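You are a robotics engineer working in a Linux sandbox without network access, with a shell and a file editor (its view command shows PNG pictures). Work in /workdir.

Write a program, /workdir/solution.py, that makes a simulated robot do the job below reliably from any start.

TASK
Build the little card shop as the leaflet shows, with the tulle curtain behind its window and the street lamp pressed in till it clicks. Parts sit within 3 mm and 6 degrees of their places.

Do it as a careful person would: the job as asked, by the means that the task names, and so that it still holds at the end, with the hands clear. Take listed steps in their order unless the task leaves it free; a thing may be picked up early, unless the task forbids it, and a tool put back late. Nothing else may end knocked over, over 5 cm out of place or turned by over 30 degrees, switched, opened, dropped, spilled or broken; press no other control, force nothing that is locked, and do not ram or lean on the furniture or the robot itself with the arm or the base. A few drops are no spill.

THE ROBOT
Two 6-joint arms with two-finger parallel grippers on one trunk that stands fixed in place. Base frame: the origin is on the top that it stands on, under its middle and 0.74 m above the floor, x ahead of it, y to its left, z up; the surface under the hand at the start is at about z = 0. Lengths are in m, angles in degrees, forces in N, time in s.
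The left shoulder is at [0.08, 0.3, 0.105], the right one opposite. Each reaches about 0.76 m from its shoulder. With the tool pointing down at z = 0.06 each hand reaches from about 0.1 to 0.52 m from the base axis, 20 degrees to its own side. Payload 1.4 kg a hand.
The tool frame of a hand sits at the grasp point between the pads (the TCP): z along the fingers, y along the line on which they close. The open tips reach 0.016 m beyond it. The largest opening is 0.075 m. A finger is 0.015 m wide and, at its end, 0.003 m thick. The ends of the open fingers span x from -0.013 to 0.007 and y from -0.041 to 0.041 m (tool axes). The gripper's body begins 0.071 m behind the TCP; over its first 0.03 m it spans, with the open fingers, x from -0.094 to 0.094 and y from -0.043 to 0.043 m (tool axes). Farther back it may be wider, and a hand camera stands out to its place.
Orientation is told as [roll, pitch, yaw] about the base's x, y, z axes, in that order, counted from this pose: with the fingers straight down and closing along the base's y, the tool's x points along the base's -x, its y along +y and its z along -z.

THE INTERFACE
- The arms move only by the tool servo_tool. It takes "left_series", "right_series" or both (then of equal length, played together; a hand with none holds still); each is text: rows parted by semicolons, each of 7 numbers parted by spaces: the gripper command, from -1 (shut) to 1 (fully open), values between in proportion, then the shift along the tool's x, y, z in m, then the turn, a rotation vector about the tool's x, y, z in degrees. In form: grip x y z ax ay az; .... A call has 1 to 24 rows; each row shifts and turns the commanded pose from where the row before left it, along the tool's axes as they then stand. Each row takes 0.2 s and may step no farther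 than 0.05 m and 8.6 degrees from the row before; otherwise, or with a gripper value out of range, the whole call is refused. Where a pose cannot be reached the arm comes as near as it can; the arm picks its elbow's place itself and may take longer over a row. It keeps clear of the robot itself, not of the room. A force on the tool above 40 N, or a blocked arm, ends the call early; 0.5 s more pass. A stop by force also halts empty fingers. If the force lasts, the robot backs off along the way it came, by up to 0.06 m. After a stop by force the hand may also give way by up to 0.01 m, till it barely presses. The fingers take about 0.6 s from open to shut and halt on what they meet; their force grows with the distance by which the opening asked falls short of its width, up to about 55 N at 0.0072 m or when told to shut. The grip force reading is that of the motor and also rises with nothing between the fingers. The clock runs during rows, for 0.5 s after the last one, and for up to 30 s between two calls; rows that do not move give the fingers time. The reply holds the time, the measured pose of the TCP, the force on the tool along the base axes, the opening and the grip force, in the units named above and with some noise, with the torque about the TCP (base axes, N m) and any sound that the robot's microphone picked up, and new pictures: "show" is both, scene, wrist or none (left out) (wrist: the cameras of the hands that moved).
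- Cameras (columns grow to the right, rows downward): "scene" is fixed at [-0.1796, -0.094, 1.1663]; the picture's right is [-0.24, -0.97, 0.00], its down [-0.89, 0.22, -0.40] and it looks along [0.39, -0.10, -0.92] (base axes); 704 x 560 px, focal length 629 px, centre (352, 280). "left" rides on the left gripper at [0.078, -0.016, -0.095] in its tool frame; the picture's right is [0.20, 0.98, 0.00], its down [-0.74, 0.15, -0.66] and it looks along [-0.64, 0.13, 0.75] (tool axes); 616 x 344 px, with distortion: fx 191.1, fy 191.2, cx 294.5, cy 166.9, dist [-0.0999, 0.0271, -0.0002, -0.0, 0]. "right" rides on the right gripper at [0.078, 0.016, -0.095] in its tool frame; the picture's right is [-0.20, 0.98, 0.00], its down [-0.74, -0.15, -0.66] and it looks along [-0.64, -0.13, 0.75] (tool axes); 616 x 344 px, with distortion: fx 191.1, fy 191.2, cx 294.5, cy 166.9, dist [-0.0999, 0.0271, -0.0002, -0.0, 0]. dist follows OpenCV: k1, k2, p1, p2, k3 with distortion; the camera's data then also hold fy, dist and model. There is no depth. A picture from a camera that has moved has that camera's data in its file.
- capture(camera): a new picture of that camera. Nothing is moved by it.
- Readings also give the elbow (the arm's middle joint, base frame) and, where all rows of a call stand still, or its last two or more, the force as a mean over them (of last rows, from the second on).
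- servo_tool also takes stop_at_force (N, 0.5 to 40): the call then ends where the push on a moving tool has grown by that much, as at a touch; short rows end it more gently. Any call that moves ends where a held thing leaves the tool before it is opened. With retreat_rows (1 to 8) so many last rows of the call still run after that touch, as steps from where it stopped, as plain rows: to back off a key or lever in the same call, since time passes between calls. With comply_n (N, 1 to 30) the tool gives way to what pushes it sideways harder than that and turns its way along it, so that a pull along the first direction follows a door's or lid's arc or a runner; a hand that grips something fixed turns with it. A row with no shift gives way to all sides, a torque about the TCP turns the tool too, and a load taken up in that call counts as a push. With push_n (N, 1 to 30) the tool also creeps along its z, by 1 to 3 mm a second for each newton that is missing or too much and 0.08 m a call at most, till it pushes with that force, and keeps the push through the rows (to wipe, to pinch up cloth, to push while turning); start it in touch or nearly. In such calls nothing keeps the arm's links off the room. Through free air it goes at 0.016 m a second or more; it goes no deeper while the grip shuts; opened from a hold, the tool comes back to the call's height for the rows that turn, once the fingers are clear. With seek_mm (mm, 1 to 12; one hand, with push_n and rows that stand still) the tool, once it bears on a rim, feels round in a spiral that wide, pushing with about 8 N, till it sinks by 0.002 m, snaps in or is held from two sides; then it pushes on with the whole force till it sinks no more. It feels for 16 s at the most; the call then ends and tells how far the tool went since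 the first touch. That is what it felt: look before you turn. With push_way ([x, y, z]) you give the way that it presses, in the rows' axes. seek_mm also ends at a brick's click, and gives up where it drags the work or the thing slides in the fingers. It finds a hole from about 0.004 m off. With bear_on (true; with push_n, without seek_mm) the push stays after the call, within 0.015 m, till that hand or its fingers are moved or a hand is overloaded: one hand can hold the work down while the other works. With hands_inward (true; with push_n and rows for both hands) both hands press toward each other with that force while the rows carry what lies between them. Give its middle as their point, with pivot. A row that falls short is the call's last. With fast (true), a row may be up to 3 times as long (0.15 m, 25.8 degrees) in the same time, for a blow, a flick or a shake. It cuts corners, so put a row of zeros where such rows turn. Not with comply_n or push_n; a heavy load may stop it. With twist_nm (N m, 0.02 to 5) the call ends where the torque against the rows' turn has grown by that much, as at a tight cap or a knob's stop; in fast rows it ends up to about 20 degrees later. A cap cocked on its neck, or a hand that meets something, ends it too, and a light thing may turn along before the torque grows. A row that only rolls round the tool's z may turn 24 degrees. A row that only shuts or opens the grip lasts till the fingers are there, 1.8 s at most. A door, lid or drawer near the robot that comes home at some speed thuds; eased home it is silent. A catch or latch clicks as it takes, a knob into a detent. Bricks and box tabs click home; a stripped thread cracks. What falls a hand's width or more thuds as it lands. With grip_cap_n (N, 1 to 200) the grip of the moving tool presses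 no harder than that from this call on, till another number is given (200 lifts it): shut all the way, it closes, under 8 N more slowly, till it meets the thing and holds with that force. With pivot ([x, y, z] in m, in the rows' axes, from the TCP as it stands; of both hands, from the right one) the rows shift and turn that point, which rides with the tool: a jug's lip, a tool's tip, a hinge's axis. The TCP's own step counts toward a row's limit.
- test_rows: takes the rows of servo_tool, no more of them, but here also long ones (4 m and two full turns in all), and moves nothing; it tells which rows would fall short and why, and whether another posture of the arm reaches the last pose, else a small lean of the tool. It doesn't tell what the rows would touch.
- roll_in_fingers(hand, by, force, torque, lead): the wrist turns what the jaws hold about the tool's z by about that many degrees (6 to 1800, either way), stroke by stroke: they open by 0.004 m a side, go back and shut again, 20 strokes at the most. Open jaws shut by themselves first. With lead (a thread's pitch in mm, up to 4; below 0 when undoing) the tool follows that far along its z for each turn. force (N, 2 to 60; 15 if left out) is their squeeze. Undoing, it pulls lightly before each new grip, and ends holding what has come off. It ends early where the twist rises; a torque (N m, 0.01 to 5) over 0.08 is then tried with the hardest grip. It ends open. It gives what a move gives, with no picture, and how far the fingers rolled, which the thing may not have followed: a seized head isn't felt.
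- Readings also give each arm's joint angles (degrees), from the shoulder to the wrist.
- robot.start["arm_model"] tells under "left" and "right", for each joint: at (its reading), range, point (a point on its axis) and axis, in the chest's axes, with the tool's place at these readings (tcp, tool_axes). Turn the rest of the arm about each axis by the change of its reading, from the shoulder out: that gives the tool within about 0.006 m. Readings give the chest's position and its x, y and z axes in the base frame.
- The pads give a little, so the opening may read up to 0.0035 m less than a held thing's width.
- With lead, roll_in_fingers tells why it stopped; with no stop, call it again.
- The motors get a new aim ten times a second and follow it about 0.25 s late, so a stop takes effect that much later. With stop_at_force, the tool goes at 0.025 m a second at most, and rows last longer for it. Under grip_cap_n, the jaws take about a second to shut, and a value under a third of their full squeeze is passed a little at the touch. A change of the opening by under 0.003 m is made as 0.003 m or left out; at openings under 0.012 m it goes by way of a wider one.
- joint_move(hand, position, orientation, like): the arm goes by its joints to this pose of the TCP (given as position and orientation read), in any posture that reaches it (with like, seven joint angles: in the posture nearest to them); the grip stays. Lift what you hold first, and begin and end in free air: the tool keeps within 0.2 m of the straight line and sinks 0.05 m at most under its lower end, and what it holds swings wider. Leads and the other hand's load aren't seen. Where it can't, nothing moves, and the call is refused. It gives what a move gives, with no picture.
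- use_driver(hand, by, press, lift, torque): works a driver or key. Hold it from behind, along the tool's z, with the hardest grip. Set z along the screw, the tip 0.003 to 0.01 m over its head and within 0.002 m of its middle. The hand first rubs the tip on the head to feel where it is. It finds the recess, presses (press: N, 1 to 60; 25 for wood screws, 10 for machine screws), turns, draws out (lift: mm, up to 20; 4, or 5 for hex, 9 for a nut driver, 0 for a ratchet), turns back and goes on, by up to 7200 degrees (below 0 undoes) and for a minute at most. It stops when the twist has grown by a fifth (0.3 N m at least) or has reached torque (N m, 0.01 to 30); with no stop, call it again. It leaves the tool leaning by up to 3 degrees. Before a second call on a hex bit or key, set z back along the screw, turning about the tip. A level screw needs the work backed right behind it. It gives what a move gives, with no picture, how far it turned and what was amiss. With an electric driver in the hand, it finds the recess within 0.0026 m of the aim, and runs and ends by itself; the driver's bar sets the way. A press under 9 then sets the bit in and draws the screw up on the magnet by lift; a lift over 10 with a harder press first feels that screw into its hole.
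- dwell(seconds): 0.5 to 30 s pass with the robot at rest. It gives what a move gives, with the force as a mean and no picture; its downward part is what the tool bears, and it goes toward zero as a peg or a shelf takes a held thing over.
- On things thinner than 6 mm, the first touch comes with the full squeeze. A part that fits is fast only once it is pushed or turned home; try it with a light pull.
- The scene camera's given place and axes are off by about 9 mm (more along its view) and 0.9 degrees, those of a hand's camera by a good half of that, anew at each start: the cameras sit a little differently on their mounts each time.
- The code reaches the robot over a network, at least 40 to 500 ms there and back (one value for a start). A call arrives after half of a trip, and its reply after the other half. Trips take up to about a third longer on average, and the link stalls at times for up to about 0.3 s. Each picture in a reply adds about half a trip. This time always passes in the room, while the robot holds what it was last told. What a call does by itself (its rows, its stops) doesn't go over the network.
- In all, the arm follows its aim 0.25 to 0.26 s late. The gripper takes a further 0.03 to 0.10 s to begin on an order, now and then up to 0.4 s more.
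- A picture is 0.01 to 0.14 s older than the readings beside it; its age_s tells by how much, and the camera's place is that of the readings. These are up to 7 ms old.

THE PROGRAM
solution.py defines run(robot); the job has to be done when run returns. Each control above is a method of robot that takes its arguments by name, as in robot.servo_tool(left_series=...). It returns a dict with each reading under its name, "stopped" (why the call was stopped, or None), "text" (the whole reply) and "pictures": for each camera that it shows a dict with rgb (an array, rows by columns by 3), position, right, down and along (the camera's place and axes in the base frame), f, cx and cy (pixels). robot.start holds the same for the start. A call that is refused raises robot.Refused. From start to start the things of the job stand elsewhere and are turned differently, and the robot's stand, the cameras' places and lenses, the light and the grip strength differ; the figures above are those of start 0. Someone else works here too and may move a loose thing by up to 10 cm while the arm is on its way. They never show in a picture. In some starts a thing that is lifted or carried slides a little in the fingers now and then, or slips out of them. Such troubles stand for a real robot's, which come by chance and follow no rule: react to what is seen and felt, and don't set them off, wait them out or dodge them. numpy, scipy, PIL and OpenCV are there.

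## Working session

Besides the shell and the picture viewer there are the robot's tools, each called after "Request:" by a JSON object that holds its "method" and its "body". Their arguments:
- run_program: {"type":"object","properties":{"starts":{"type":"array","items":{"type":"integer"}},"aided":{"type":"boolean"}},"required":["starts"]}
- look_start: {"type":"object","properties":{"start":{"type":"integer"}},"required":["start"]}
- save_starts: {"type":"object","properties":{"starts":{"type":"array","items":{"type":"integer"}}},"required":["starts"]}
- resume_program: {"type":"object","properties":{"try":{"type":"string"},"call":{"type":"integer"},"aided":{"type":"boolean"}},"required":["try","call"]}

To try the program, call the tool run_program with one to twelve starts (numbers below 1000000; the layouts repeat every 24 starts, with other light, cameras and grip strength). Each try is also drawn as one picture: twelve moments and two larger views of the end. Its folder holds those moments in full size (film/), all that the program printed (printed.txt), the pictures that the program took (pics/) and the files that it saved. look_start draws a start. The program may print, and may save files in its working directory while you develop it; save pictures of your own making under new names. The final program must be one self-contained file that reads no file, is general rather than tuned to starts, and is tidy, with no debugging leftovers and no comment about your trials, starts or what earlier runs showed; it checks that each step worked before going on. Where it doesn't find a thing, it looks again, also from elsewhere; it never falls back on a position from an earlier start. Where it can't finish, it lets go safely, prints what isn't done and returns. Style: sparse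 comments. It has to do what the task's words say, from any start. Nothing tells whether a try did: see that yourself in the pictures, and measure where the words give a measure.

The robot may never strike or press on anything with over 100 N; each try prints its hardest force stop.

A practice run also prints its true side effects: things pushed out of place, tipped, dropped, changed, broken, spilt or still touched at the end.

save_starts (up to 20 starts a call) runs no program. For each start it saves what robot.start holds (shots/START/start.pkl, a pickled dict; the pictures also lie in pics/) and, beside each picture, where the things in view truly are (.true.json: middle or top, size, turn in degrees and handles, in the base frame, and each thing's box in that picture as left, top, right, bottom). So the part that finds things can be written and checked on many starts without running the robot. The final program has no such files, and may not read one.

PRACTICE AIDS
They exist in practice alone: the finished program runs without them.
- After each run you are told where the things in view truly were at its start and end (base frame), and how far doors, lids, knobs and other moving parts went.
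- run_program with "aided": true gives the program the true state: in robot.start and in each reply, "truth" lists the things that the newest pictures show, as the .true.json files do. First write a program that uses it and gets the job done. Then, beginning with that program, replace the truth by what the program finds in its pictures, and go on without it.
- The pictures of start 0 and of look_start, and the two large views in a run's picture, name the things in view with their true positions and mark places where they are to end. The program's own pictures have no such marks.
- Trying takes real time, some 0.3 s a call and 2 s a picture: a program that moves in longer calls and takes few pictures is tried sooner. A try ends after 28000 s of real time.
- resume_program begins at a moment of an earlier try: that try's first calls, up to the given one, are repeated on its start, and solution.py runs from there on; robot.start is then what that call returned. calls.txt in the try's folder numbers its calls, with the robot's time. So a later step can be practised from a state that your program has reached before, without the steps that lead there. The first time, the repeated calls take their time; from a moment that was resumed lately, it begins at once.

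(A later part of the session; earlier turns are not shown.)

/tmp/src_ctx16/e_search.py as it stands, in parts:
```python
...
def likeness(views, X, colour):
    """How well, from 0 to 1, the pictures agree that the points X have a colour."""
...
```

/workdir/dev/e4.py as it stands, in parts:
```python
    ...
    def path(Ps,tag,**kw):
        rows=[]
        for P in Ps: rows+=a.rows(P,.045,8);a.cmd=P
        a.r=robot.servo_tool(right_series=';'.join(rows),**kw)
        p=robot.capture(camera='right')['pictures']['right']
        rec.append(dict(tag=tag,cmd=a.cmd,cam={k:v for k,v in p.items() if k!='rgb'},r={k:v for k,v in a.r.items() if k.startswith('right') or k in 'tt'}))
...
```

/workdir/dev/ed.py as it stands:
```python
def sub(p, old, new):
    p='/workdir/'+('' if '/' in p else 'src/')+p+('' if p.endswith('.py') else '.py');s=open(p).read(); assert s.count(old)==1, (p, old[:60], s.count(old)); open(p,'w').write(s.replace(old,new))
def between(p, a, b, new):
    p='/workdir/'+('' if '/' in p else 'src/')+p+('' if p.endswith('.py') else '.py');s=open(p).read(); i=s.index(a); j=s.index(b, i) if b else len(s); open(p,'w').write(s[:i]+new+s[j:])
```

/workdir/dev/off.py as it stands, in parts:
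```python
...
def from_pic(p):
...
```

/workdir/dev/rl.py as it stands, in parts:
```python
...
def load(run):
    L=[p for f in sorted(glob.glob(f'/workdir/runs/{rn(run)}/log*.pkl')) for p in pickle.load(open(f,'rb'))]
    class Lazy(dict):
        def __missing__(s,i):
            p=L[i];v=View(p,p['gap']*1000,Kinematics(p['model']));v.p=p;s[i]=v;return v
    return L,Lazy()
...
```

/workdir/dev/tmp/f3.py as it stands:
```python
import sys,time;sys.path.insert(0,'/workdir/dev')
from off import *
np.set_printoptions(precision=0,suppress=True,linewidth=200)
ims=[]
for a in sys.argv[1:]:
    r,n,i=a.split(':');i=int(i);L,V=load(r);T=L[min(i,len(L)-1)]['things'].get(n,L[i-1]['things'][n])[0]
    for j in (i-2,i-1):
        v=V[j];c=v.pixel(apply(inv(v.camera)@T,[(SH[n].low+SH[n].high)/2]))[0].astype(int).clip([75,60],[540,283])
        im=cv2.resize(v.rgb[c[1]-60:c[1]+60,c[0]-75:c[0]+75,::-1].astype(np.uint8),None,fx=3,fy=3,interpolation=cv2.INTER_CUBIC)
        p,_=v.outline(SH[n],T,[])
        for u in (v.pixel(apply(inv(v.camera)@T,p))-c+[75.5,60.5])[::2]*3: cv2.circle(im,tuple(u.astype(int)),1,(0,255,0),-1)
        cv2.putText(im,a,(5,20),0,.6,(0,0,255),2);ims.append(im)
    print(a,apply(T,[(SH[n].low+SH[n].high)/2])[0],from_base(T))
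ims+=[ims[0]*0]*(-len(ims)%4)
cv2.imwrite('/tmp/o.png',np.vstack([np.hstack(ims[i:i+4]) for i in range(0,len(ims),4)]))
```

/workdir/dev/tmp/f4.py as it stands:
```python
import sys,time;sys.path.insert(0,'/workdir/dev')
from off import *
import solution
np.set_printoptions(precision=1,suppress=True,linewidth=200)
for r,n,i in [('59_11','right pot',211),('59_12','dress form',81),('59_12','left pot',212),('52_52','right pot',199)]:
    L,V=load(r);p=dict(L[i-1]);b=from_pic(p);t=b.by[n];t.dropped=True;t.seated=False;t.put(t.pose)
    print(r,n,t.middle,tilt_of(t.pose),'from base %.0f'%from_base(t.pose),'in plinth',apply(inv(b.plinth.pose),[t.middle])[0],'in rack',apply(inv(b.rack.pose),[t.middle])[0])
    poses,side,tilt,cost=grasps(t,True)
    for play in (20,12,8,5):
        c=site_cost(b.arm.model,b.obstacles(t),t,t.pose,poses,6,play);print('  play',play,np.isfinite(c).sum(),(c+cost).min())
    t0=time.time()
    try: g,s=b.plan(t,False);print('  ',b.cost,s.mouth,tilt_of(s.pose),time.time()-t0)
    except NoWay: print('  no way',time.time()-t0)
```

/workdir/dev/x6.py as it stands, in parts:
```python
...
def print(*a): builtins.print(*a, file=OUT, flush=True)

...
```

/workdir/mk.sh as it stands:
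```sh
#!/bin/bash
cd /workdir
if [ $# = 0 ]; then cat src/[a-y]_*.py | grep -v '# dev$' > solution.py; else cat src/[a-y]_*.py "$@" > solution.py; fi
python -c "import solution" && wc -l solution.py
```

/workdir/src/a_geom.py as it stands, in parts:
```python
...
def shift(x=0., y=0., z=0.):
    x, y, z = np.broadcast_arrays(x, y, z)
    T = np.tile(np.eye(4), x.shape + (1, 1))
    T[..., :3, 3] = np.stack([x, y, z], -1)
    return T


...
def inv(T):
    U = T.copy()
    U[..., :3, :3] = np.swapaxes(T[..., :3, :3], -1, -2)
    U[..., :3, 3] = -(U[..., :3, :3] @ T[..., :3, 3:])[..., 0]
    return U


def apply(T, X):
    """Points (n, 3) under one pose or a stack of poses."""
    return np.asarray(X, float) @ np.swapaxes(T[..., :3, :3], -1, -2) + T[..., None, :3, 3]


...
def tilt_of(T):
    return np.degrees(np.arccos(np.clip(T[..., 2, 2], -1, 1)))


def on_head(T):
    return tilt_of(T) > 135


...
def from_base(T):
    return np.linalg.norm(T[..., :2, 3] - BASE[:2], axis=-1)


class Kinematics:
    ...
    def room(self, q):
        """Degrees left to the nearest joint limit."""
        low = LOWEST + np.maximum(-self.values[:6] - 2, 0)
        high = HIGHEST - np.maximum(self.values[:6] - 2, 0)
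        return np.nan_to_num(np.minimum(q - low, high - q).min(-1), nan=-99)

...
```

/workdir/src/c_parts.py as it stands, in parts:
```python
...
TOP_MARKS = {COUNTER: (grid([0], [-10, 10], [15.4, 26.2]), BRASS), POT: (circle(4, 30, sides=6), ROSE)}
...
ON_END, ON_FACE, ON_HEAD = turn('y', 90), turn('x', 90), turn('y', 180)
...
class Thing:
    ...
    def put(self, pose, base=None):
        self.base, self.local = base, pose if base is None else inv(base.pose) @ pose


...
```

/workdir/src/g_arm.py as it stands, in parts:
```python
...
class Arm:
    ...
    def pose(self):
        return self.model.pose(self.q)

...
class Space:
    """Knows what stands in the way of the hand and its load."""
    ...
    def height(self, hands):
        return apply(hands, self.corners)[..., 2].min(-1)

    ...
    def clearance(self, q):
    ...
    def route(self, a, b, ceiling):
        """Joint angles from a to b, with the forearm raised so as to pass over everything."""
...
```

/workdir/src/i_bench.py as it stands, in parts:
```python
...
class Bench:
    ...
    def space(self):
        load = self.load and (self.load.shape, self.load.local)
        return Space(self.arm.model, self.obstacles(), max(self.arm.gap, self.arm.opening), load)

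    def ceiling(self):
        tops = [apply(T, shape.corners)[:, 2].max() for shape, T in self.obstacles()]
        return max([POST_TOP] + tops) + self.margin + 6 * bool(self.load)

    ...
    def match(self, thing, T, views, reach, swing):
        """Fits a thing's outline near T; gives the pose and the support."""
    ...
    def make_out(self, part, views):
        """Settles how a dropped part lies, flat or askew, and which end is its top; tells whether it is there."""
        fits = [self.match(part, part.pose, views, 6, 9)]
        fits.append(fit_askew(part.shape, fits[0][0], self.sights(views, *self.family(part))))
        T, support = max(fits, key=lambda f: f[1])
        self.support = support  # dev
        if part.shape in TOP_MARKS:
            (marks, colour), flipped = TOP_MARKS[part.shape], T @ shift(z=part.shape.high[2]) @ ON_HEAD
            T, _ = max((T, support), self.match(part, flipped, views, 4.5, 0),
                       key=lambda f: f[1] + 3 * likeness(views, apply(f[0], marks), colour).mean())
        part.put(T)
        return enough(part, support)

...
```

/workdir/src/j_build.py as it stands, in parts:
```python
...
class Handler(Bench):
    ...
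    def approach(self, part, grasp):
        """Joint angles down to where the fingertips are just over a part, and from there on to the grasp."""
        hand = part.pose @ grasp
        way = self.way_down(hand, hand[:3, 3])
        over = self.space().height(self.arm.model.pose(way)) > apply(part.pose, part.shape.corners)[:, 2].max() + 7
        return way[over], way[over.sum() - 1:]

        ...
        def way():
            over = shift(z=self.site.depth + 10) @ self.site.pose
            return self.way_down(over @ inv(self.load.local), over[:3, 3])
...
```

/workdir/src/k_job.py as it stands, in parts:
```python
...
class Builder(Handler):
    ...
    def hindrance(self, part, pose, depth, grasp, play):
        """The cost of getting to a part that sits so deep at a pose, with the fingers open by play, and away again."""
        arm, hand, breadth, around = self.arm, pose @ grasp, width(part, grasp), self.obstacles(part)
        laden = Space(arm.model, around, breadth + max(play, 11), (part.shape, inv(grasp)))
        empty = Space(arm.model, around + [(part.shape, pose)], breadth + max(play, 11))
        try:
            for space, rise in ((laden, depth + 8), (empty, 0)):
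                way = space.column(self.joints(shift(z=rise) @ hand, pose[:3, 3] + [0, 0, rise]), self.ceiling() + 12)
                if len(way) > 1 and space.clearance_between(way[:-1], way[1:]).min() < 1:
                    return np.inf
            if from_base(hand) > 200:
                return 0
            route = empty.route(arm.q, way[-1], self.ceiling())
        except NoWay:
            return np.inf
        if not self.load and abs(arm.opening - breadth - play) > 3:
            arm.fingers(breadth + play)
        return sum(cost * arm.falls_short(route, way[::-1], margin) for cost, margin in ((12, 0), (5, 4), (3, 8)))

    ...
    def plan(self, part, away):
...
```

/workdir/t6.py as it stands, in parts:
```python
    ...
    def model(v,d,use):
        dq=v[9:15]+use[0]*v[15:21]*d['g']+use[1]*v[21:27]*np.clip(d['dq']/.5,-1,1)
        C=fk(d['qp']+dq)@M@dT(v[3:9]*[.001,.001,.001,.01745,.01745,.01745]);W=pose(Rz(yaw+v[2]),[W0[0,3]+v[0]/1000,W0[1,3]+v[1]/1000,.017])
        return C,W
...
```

```bash
cd /workdir && sed -i "s/^for r,n,i in .*/for r,n,i in [('63_14','dress form',176),('63_15','dress form',70),('63_16','dress form',113),('63_14','counter',57),('63_14','chimney',383),('59_12','dress form',81),('59_8','counter',79)]:/" dev/tmp/f4.py && python dev/tmp/f4.py && python dev/tmp/f3.py "63_14:dress form:176" "63_15:dress form:70" "63_16:dress form:113" "63_14:counter:57"
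```

```text
63_14 dress form [ 452.2 -376.9   11.5] 95.0233141416339 from base 397 in plinth [  -9.7 -166.3   11.2] in rack [250.5 201.3  10.9]
  play 20 22 0.6144444196502487
  play 12 26 0.61442969974768
  play 8 32 0.6144223399287051
  play 5 38 0.6144168201223587
  no way 18.79688787460327
63_15 dress form [ 285.9 -549.5   10.9] 95.0065562587864 from base 334 in plinth [ -13.5 -159.5   10.7] in rack [359.3  -3.9  10.8]
  play 20 62 1.3290843879268397
  play 12 84 1.3046153455834835
  play 8 88 1.301902879310419
  play 5 90 1.3018075865907635
  no way 21.382060050964355
63_16 dress form [ 234.1 -470.7   11.5] 94.73725212491098 from base 224 in plinth [ -16.9 -204.4   11.2] in rack [393.7 -46.1  12.3]
  play 20 111 1.5982195955166838
  play 12 125 1.5977705088785785
  play 8 129 1.7723995987546894
  play 5 134 1.772199811097873
  no way 31.261335134506226
63_14 counter [ 257.6 -387.8   33.1] 0.030455745260749924 from base 216 in plinth [-40.1  26.3  32.7] in rack [299.8  12.6  32.1]
  play 20 24 0.15271214833980215
  play 12 24 0.1527121483398015
  play 8 24 0.12496894036870912
  play 5 24 0.10876201150456118
   0.5758354345854543 (-34, 34, 16.0) 0.012211203995280485 0.44911694526672363
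63_14 chimney [130.1 -57.5   8.4] 89.9934375152142 from base 266 in plinth [273.3 188.9   8.3] in rack [   0.7 -177.2    7.9]
  play 20 79 1.0506678060442982
  play 12 81 1.0505694729215391
  play 8 81 1.0505203098114095
  play 5 81 1.0504834389886464
   7.736606157227796 (np.float64(261.0), np.float64(-549.0), np.float64(0.0)) 0.0 0.774977445602417
59_12 dress form [ 413.3 -492.6   12.2] 95.60035525820247 from base 372 in plinth [-122.5  -55.5   12.2] in rack [390.1  86.8  10.8]
  play 20 2 9.765904145863608
  play 12 0 inf
  play 8 2 4.629403039216514
  play 5 11 4.1417351193899155
   17.63381796345507 (np.float64(81.0), np.float64(-633.0), np.float64(0.0)) 95.0 4.688575983047485
59_8 counter [ 308.4 -386.7   30.6] 3.993780852158581 from base 263 in plinth [-24.4  39.8  30.8] in rack [214.4 -10.3  31.8]
  play 20 25 0.08363888363850117
  play 12 23 0.08118417663399165
  play 8 26 0.07843908516301268
  play 5 61 0.07922718684350788
   0.5015268473214138 (-34, 34, 16.0) 0.13031793699685135 0.43288278579711914
63_14:dress form:176 [ 452. -377.   12.] 397.0934588767739
63_15:dress form:70 [ 286. -550.   11.] 333.95354347149123
63_16:dress form:113 [ 234. -471.   11.] 223.76786231045773
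63_14:counter:57 [ 258. -388.   33.] 216.18379833037076
```

View /tmp/o.png

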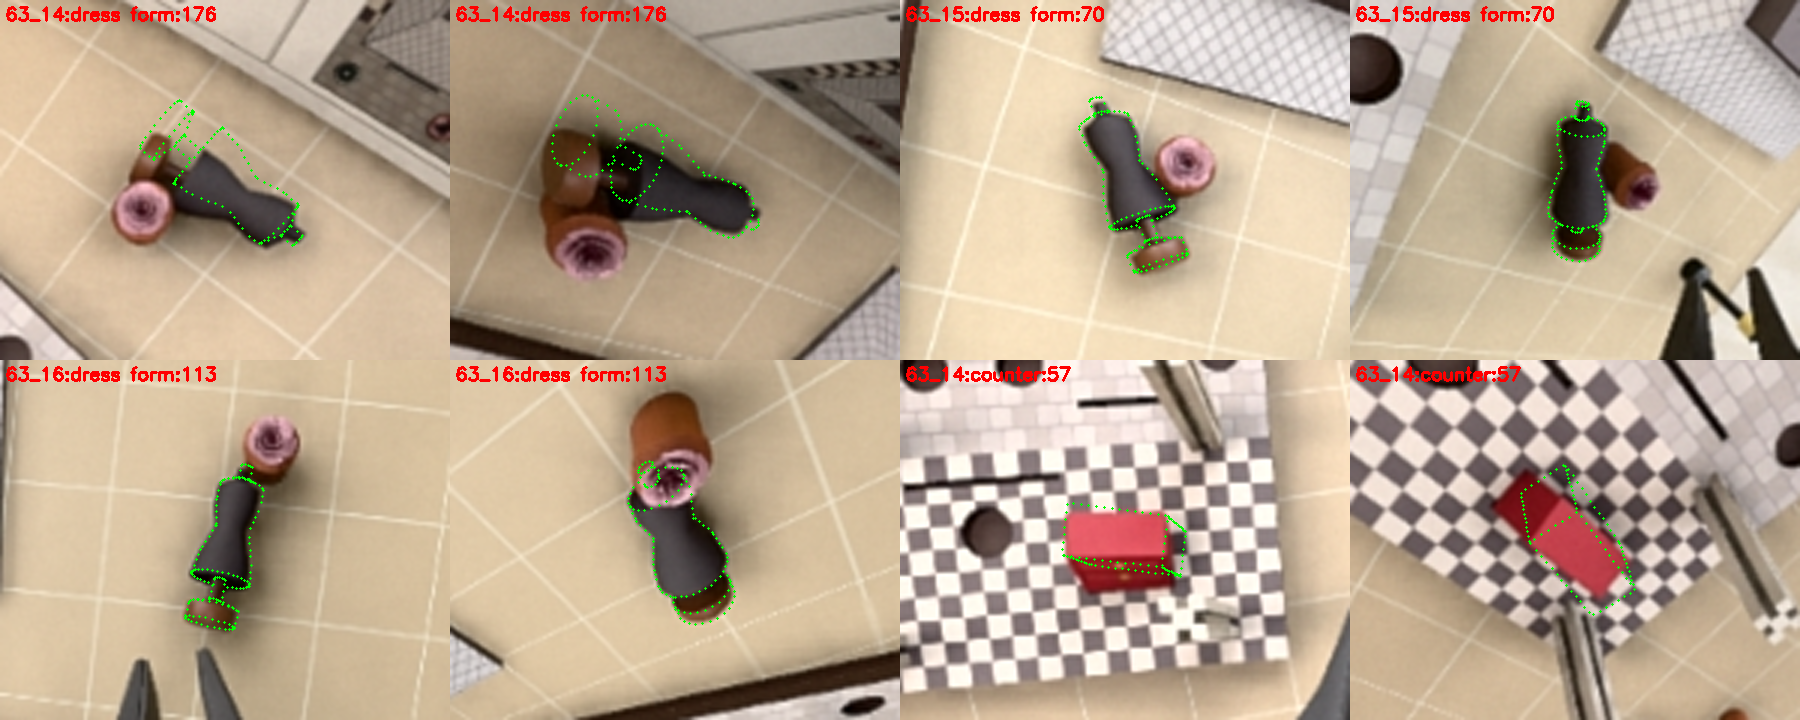

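```bash
cd /workdir && python - <<'E'
import sys;sys.path.insert(0,'dev')
from ed import *
sub('k_job','''        laden = Space(arm.model, around, breadth + max(play, 11), (part.shape, inv(grasp)))
''','''        # A part that has fallen may well lie against something.
        laden = Space(arm.model, around, breadth + max(play, 11), None if play and part.dropped else (part.shape, inv(grasp)))
''')
sub('i_bench','''            (marks, colour), flipped = TOP_MARKS[part.shape], T @ shift(z=part.shape.high[2]) @ ON_HEAD
            T, _ = max((T, support), self.match(part, flipped, views, 4.5, 0),
                       key=lambda f: f[1] + 3 * likeness(views, apply(f[0], marks), colour).mean())
''','''            marks, colour = TOP_MARKS[part.shape]
            fits = [self.match(part, U, views, 4.5, 0) for U in (T, T @ shift(z=part.shape.high[2]) @ ON_HEAD)]
            print('   ends', [(round(tilt_of(f[0])), round(f[1], 2), likeness(views, apply(f[0], marks), colour).mean().round(3)) for f in fits])  # dev
            T, _ = max(fits, key=lambda f: f[1] + 3 * likeness(views, apply(f[0], marks), colour).mean() - on_head(f[0]) / 15)
''')
E
./mk.sh dev/hook.py; python dev/tmp/f4.py | grep -v play; grep -n -A40 "^DROP chimney" runs/063_start14/dev.txt | cut -c1-140 | head -24; cat > dev/tmp/f6.py <<'E'
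import sys,time;sys.path.insert(0,'/workdir/dev')
from off import *
np.set_printoptions(precision=1,suppress=True,linewidth=200)
L,V=load('63_14');b=from_pic(L[382]);t=b.by['chimney'];t.dropped=True;t.seated=False;t.put(t.pose)
g,s=b.plan(t,False);q=b.approach(t,g)[0][0];sp=b.space();a=b.arm.q
print(a,q,sp.clearance([a,q]),sp.height(b.arm.model.pose([a,q])),b.ceiling(),b.arm.model.room(a),b.arm.model.room(q))
print(sp.route(a,q,b.ceiling()))
E
python dev/tmp/f6.py
```

```text
2247 solution.py
63_14 dress form [ 452.2 -376.9   11.5] 95.0233141416339 from base 397 in plinth [  -9.7 -166.3   11.2] in rack [250.5 201.3  10.9]
   9.097319050779554 (np.float64(81.0), np.float64(-627.0), np.float64(0.0)) 95.0 2.8916189670562744
63_15 dress form [ 285.9 -549.5   10.9] 95.0065562587864 from base 334 in plinth [ -13.5 -159.5   10.7] in rack [359.3  -3.9  10.8]
   10.532421819659332 (np.float64(96.0), np.float64(-618.0), np.float64(0.0)) 95.0 3.260910987854004
63_16 dress form [ 234.1 -470.7   11.5] 94.73725212491098 from base 224 in plinth [ -16.9 -204.4   11.2] in rack [393.7 -46.1  12.3]
   10.958175027227316 (np.float64(159.0), np.float64(-627.0), np.float64(0.0)) 0.0 2.1700961589813232
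63_14 counter [ 257.6 -387.8   33.1] 0.030455745260749924 from base 216 in plinth [-40.1  26.3  32.7] in rack [299.8  12.6  32.1]
   0.5758354345854543 (-34, 34, 16.0) 0.012211203995280485 0.43991684913635254
63_14 chimney [130.1 -57.5   8.4] 89.9934375152142 from base 266 in plinth [273.3 188.9   8.3] in rack [   0.7 -177.2    7.9]
   7.736606157227796 (np.float64(261.0), np.float64(-549.0), np.float64(0.0)) 0.0 0.8566725254058838
59_12 dress form [ 413.3 -492.6   12.2] 95.60035525820247 from base 372 in plinth [-122.5  -55.5   12.2] in rack [390.1  86.8  10.8]
   17.63381796345507 (np.float64(81.0), np.float64(-633.0), np.float64(0.0)) 95.0 4.390044450759888
59_8 counter [ 308.4 -386.7   30.6] 3.993780852158581 from base 263 in plinth [-24.4  39.8  30.8] in rack [214.4 -10.3  31.8]
   0.5015268473214138 (-34, 34, 16.0) 0.13031793699685135 0.43623876571655273
303:DROP chimney line_up [ 280. -307.  183.]
304-   !! call 1287 None ['heard: thud']
305-Trouble with the chimney: dropped.
306- recover 1288 357
307-   search chimney 0.42 0.36 tilt 90
308-   search chimney 0.39 0.33 tilt 90
309-   search chimney 0.40 0.89 tilt 90
310-FOUND off 3 z 8/9 tilt 90/90 pic 383
311-== chimney cost 7.9 tilt 45 [-7.78  0.   29.78] to [ 261. -549.    0.] pic 383 call 1348
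312-Trouble with the chimney: no free way for the arm.
313- recover 1348 383
314-== chimney cost 11.9 tilt 45 [-7.78  0.   29.78] to [ 261. -549.    0.] pic 383 call 1349
315-Trouble with the chimney: no free way for the arm.
316- recover 1349 383
317-== chimney cost 15.9 tilt 45 [-7.78  0.   29.78] to [ 261. -549.    0.] pic 383 call 1350
318-Trouble with the chimney: no free way for the arm.
319- recover 1350 383
320-== chimney cost 19.9 tilt 45 [-7.78  0.   29.78] to [ 261. -549.    0.] pic 383 call 1351
321-Trouble with the chimney: no free way for the arm.
322- recover 1351 383
323-== chimney cost 12.7 tilt 90 [-11.   0.  22.] to [ 261. -549.    0.] pic 383 call 1352
324-Trouble with the chimney: no free way for the arm.
325- recover 1352 383
326-== chimney cost 14.1 tilt 75 [-10.63   0.    24.85] to [ 261. -549.    0.] pic 383 call 1353
[43.9 22.5 68.8 82.8 69.6 82.3] [ 91.2 -26.9 119.   55.8 125.5  48.3] [30.   1.3] [166.7 155.9] 154.9388245518 5.243396323626158 32.24132418128601Traceback (most recent call last):
  File "/workdir/dev/tmp/f6.py", line 7, in <module>
    print(sp.route(a,q,b.ceiling()))
          ~~~~~~~~^^^^^^^^^^^^^^^^^
  File "/workdir/src/g_arm.py", line 236, in route
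    raise NoWay('no free way for the arm')
lib.NoWay: no free way for the arm
```

```bash
cd /workdir && python - <<'E'
import sys;sys.path.insert(0,'dev')
from ed import *
sub('k_job','''            if from_base(hand) > 200:
                return 0
            route = empty.route(arm.q, way[-1], self.ceiling())
        except NoWay:
            return np.inf
''','''            route = empty.route(arm.q, way[-1], self.ceiling())
        except NoWay:
            return np.inf
        if from_base(hand) > 200:
            return 0
''')
E
./mk.sh dev/hook.py; grep -n -A24 "call 1092" runs/059_start11/dev.txt | cut -c1-150 | head -30; grep -n -A14 "call 637" runs/057_start73/dev.txt | cut -c1-150
```

```text
2247 solution.py
307:   !! call 1092 stopped in row 12 (right hand): the held thing left the tool; the commanded pose is now the measured one ['heard: thud', 'stopped 
308-Trouble with the sign: stopped in row 12 (right hand): the held thing left the tool; the commanded pose is now the measured one.
309- recover 1092 273
310-   locate rack 279 0.70 [ 306.49 -207.75    0.05 -100.48]
311- examine sign 0.38 [12.7  0.8 -0.2  4.9 -0.  -0.5]  pic 280 7
312-== sign cost 2.1 tilt 10 [10.  0. 34.] to [-16.   0.  46.] pic 280 call 1109
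313-   locate rack 280 0.71 [ 306.71 -207.34    0.53 -100.4 ]
314-   locate rack 281 0.60 [ 305.48 -208.23    0.19 -100.4 ]
315-Trouble with the sign: the fingers did not close on it.
316- recover 1119 282
317-   locate rack 288 0.62 [ 306.77 -208.1     0.04 -100.45]
318- examine sign 0.40 [13.6  0.4  0.   4.2  0.1 -0.3]  pic 289 7
319-== sign cost 2.1 tilt -15 [-10.   0.  34.] to [-16.   0.  46.] pic 289 call 1136
320-   locate rack 289 0.76 [ 306.32 -206.96    0.05 -100.45]
321-   locate rack 290 0.76 [ 306.19 -207.39    0.05 -100.4 ]
322-Trouble with the sign: the fingers did not close on it.
323- recover 1146 291
324-   locate rack 297 0.65 [ 306.01 -208.54    0.09 -100.47]
325- examine sign 0.46 [14.4 -1.3  0.1 -4.7  0.   0.3]  pic 298 7
326-== sign cost 2.3 tilt 15 [ 0.  0. 34.] to [-16.   0.  46.] pic 298 call 1163
327-   locate rack 298 0.76 [ 306.24 -208.15    0.1  -100.57]
328-   locate rack 299 0.73 [ 305.97 -208.36    0.13 -100.41]
329-Trouble with the sign: the fingers did not close on it.
330- recover 1173 300
331- examine sign 0.58 [-0.4  0.1 -0.3 -0.8 -0.   0.1]  pic 303 3
179:   !! call 637 stopped in row 12 (right hand): the held thing left the tool; the commanded pose is now the measured one ['heard: thud', 'stopped i
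180-Trouble with the sign: stopped in row 12 (right hand): the held thing left the tool; the commanded pose is now the measured one.
181- recover 637 163
182-   locate rack 169 0.70 [ 312.3  -172.47    0.23  -89.39]
183- examine sign 0.40 [12.9  0.1 -0.2  1.1  0.1  0.5]  pic 170 7
184-== sign cost 1.9 tilt -15 [-10.   0.  34.] to [-16.   0.  46.] pic 170 call 655
185-   locate rack 170 0.74 [ 312.21 -173.07    0.33  -89.49]
186-   locate rack 171 0.74 [ 312.2  -171.61   -0.12  -89.45]
187-Trouble with the sign: the fingers did not close on it.
188- recover 663 172
189-   locate rack 178 0.66 [ 312.61 -172.14   -0.33  -89.27]
190- examine sign 0.59 [ 1.8 -0.5 -0.1  2.5 -0.   0.7]  pic 179 7
191-== sign cost 1.8 tilt -15 [10.  0. 34.] to [-16.   0.  46.] pic 179 call 681
192-   locate rack 179 0.74 [ 311.96 -171.49   -0.42  -89.31]
193-   locate rack 180 0.68 [ 312.68 -172.85   -0.16  -89.38]
```

```bash
cd /workdir && python dev/tmp/f3.py "59_11:sign:276" "59_11:sign:280" "57_73:sign:166" "57_73:sign:170"; python dev/tmp/d4.py 2>&1 | tail -3; cat dev/tmp/d4.py; cat dev/x9.py; grep -h -i "land\|^DROP" runs/058*/dev.txt | cut -c1-120 | head -70
```

```text
59_11:sign:276 [ 260. -153.   24.] 248.16587023537573
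59_11:sign:280 [ 257. -166.   24.] 238.60759400124576
57_73:sign:166 [ 256. -127.   24.] 261.54407313325186
57_73:sign:170 [ 256. -141.   24.] 252.36368441831885
    run,name,a=sys.argv[1],sys.argv[2],int(sys.argv[3]);b=int(sys.argv[4]) if len(sys.argv)>4 else 9999
               ~~~~~~~~^^^
IndexError: list index out of range
import sys;sys.path.insert(0,'/workdir/dev')
from rl import *
run,name,a=sys.argv[1],sys.argv[2],int(sys.argv[3]);b=int(sys.argv[4]) if len(sys.argv)>4 else 9999
L,V=load(run);last=None
for i,p in enumerate(L):
    t=tr(p,name)
    if a<=i<=b and t:
        s=' '.join('%s y%.0f t%.0f'%(np.round(np.array(x['centre'])*1000),x['yaw'],x['tilt']) for x in t)
        if s!=last: print(i,p['n'],s)
        last=s

# card drops: where do they land?
ARMED = [None]; PHASE = ['']; RNG = [None]
def phase(name, label, cls=Builder):
    f = getattr(cls, name)
    def g(self, *a, **k):
        PHASE[0] = label
        try: return f(self, *a, **k)
        finally: PHASE[0] = ''
    setattr(cls, name, g)
phase('lift', 'lift'); phase('line_up', 'line_up')
_send3 = Arm.send
def _send4(self, path, **o):
    path = np.reshape(path, (-1, 6))
    if ARMED[0] and ARMED[0][0] == PHASE[0] and (len(path) > 1 or PHASE[0] == 'lift'):
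        ARMED[0][1] -= 1
        if ARMED[0][1] < 0:
            ARMED[0] = None; k = int(RNG[0].integers(len(path) // 3, len(path)))
            _send3(self, path[:k + 1]); b = B[0]
            print('DROP', b.load.name, PHASE[0], b.load.pose[:3, 3].round(0))
            self.opening = self.gap + 11; _send3(self, self.aim); self.opening = 0; _send3(self, self.aim)
            raise Trouble('dropped')
    return _send3(self, path, **o)
Arm.send = _send4
def _work2(self, due):
    RNG[0] = np.random.default_rng(int(abs(self.arm.q.sum()) * 1000))
    for part in [p for p in self.parts if p.slot]:
        TAG[0] = part.name
        ARMED[0] = [['lift', 1], ['lift', 1], ['lift', 1], ['line_up', 0], ['line_up', 1]][RNG[0].integers(5)]
        try:
            self.fetch(part); self.line_up()
        except Trouble as t: print('T', t)
        near = part.pose[:3, 3] * [1, 1, 0]; self.load = None; self.parts.remove(part)
        try:
            self.arm.fingers(15); self.rise()
            self.circle_round(near + [0, 0, 20], 4, 260, 360)
        except Trouble as t: print('T', t)
        for T, t in TRUTH.get(NAMES[part.name], []):
            c = apply(self.plinth.pose @ inv(TRUTH['shop plinth'][0][0]), [np.array(t['centre']) * 1000])
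            print('LAND', part.name, 'rack', apply(inv(self.rack.pose), c)[0].round(0), 'plinth', apply(inv(self.plinth.pose), c)[0].round(0)[:2], 'tilt', t['tilt'], 'pic', len(LOG), 'call', snapshot(self))
    raise Trouble('end')
Builder.work = _work2
DROP curtain lift [ 202. -214.   81.]
LAND curtain rack [  38. -114.   44.] plinth [-140.  148.] tilt 5 pic 46 call 120
DROP rear wall line_up [ 374. -264.  128.]
LAND rear wall rack [83. 52. 57.] plinth [ 30. 125.] tilt 18 pic 54 call 148
DROP left wall line_up [ 283. -241.  131.]
LAND left wall rack [ 40. -58.  48.] plinth [-84. 154.] tilt 5 pic 62 call 177
LAND left wall rack [58. 14. 56.] plinth [-11. 145.] tilt 99 pic 62 call 177
DROP right wall lift [ 257. -213.  123.]
LAND right wall rack [ 39. -52.  48.] plinth [-78. 155.] tilt 5 pic 69 call 201
LAND right wall rack [58. 14. 56.] plinth [-11. 144.] tilt 99 pic 69 call 201
DROP gate lift [ 200. -123.  108.]
LAND gate rack [ -51. -112.   41.] plinth [-148.  238.] tilt 0 pic 76 call 225
DROP front wall line_up [ 319. -398.  122.]
LAND front wall rack [228.  25.  85.] plinth [ 21. -23.] tilt 90 pic 85 call 255
DROP sign line_up [ 348. -474.  127.]
LAND sign rack [231. -13.  23.] plinth [-17. -29.] tilt 87 pic 93 call 284
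DROP curtain lift [ 202. -172.   67.]
LAND curtain rack [  40. -108.   44.] plinth [-175.  -63.] tilt 5 pic 46 call 121
DROP rear wall line_up [ 330. -309.  132.]
LAND rear wall rack [222.  59.  67.] plinth [-16. 126.] tilt 90 pic 54 call 149
DROP left wall line_up [ 274. -285.  111.]
LAND left wall rack [ 41. -52.  47.] plinth [-180.   -8.] tilt 2 pic 63 call 177
LAND left wall rack [152. -36.  57.] plinth [-72.  21.] tilt 0 pic 63 call 177
DROP right wall lift [ 257. -169.   67.]
LAND right wall rack [ 40. -57.  48.] plinth [-182.  -13.] tilt 5 pic 70 call 202
LAND right wall rack [153. -37.  58.] plinth [-72.  21.] tilt 0 pic 70 call 202
DROP gate lift [203. -83.  80.]
LAND gate rack [ -49. -111.   40.] plinth [-262.  -79.] tilt 5 pic 77 call 227
DROP front wall lift [ 370. -135.   78.]
LAND front wall rack [ 2. 59. 48.] plinth [-233.   97.] tilt 2 pic 84 call 251
DROP sign line_up [ 369. -641.   60.]
LAND sign rack [526. 110.  11.] plinth [279. 214.] tilt 123 pic 93 call 281
DROP curtain line_up [ 188. -446.  138.]
LAND curtain rack [129. -45.  12.] plinth [-72. -95.] tilt 95 pic 47 call 130
DROP rear wall line_up [ 266. -523.  125.]
LAND rear wall rack [234. -54.  55.] plinth [-70.  10.] tilt 24 pic 55 call 157
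DROP left wall lift [ 311. -235.  111.]
LAND left wall rack [ 40. -55.  48.] plinth [ -54. -182.] tilt 2 pic 62 call 183
LAND left wall rack [-40.   3.  48.] plinth [-107. -266.] tilt 5 pic 62 call 183
DROP right wall lift [ 255. -312.   97.]
LAND right wall rack [ 39. -58.  47.] plinth [ -51. -183.] tilt 2 pic 69 call 208
LAND right wall rack [-39.   3.  48.] plinth [-107. -266.] tilt 5 pic 69 call 208
DROP gate lift [ 200. -224.   82.]
LAND gate rack [ -53. -110.   39.] plinth [   8. -270.] tilt 2 pic 76 call 232
DROP front wall lift [ 366. -275.   66.]
LAND front wall rack [ -1. 100.  20.] plinth [-206. -234.] tilt 90 pic 83 call 255
LAND sign rack [-45. -54.  24.] plinth [ -47. -267.] tilt 0 pic 89 call 282
DROP curtain line_up [ 287. -321.  129.]
LAND curtain rack [132.  53.  12.] plinth [ -17. -117.] tilt 95 pic 56 call 141
DROP rear wall lift [ 403. -138.  124.]
LAND rear wall rack [ 0. 81. 47.] plinth [ -46. -250.] tilt 46 pic 63 call 165
DROP left wall lift [292. -89.  77.]
LAND left wall rack [ 42. -55.  49.] plinth [  91. -210.] tilt 2 pic 70 call 190
LAND left wall rack [-39.  -4.  48.] plinth [  38. -290.] tilt 3 pic 70 call 190
DROP right wall lift [ 230. -162.  122.]
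LAND right wall rack [ 42. -55.  48.] plinth [  90. -209.] tilt 5 pic 77 call 218
LAND right wall rack [-39.  -5.  48.] plinth [  38. -290.] tilt 3 pic 77 call 218
DROP gate lift [182. -68.  66.]
LAND gate rack [ -45. -116.   40.] plinth [ 150. -298.] tilt 3 pic 84 call 244
LAND front wall rack [-2. 50. 48.] plinth [ -16. -251.] tilt 5 pic 90 call 265
DROP sign line_up [ 389. -548.  130.]
LAND sign rack [471. 219.   2.] plinth [-180.  223.] tilt 90 pic 98 call 292
DROP curtain lift [ 209. -113.  124.]
LAND curtain rack [  37. -114.   44.] plinth [-191.  -45.] tilt 5 pic 46 call 120
DROP rear wall line_up [ 329. -293.  123.]
LAND rear wall rack [216.  13.  57.] plinth [-1. 61.] tilt 0 pic 55 call 154
DROP left wall line_up [ 279. -225.  111.]
LAND left wall rack [ 40. -56.  47.] plinth [-181.   14.] tilt 2 pic 64 call 183
LAND left wall rack [149. -38.  57.] plinth [-72.  19.] tilt 0 pic 64 call 183
DROP right wall lift [ 265. -115.   66.]
```

View /tmp/o.png

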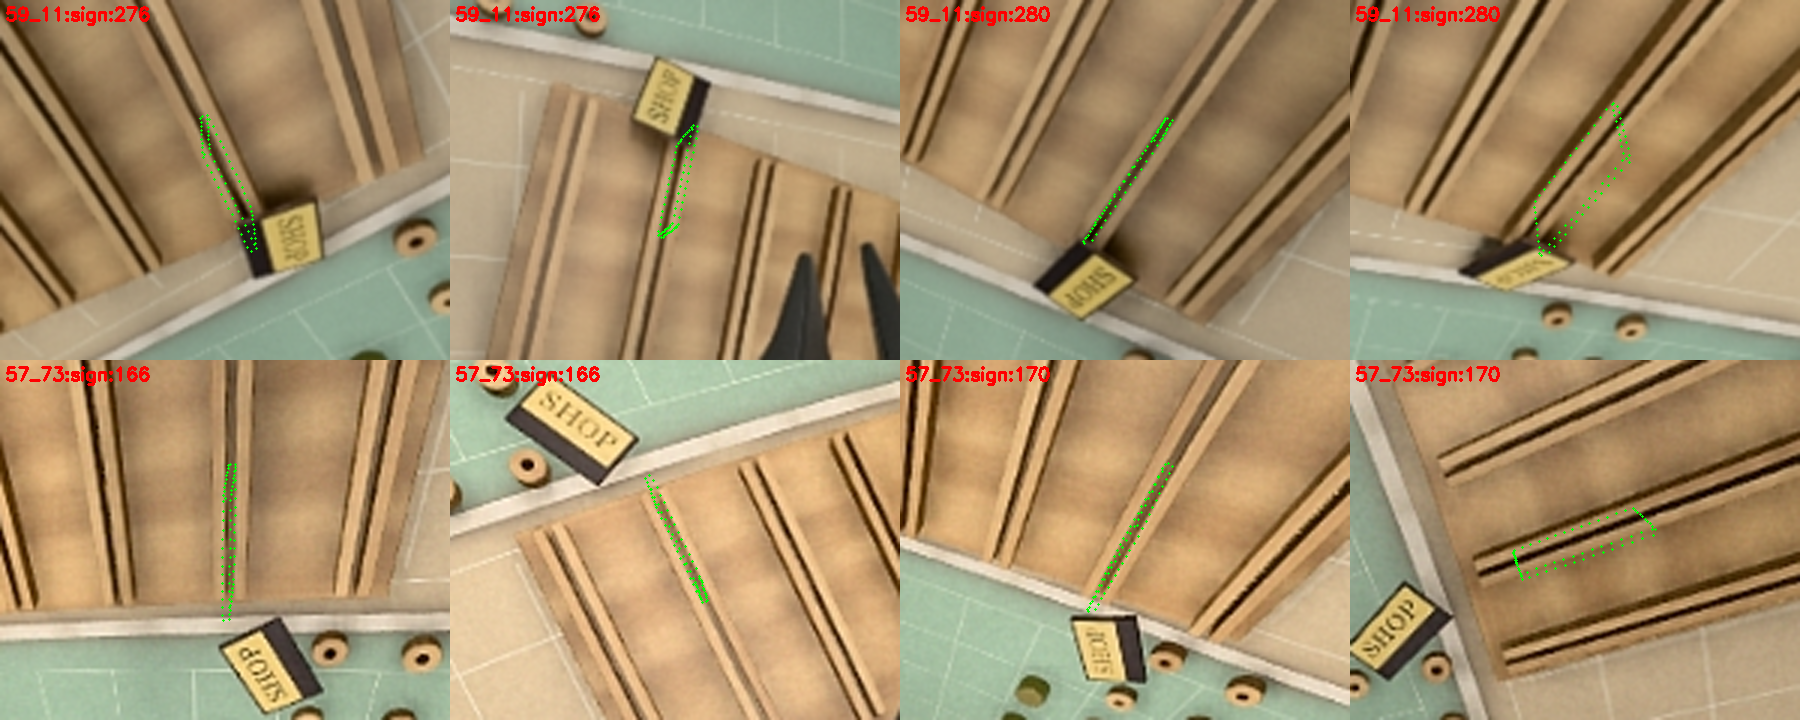

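```bash
cd /workdir && ./mk.sh dev/hook.py dev/x6.py
```

```text
2300 solution.py
```

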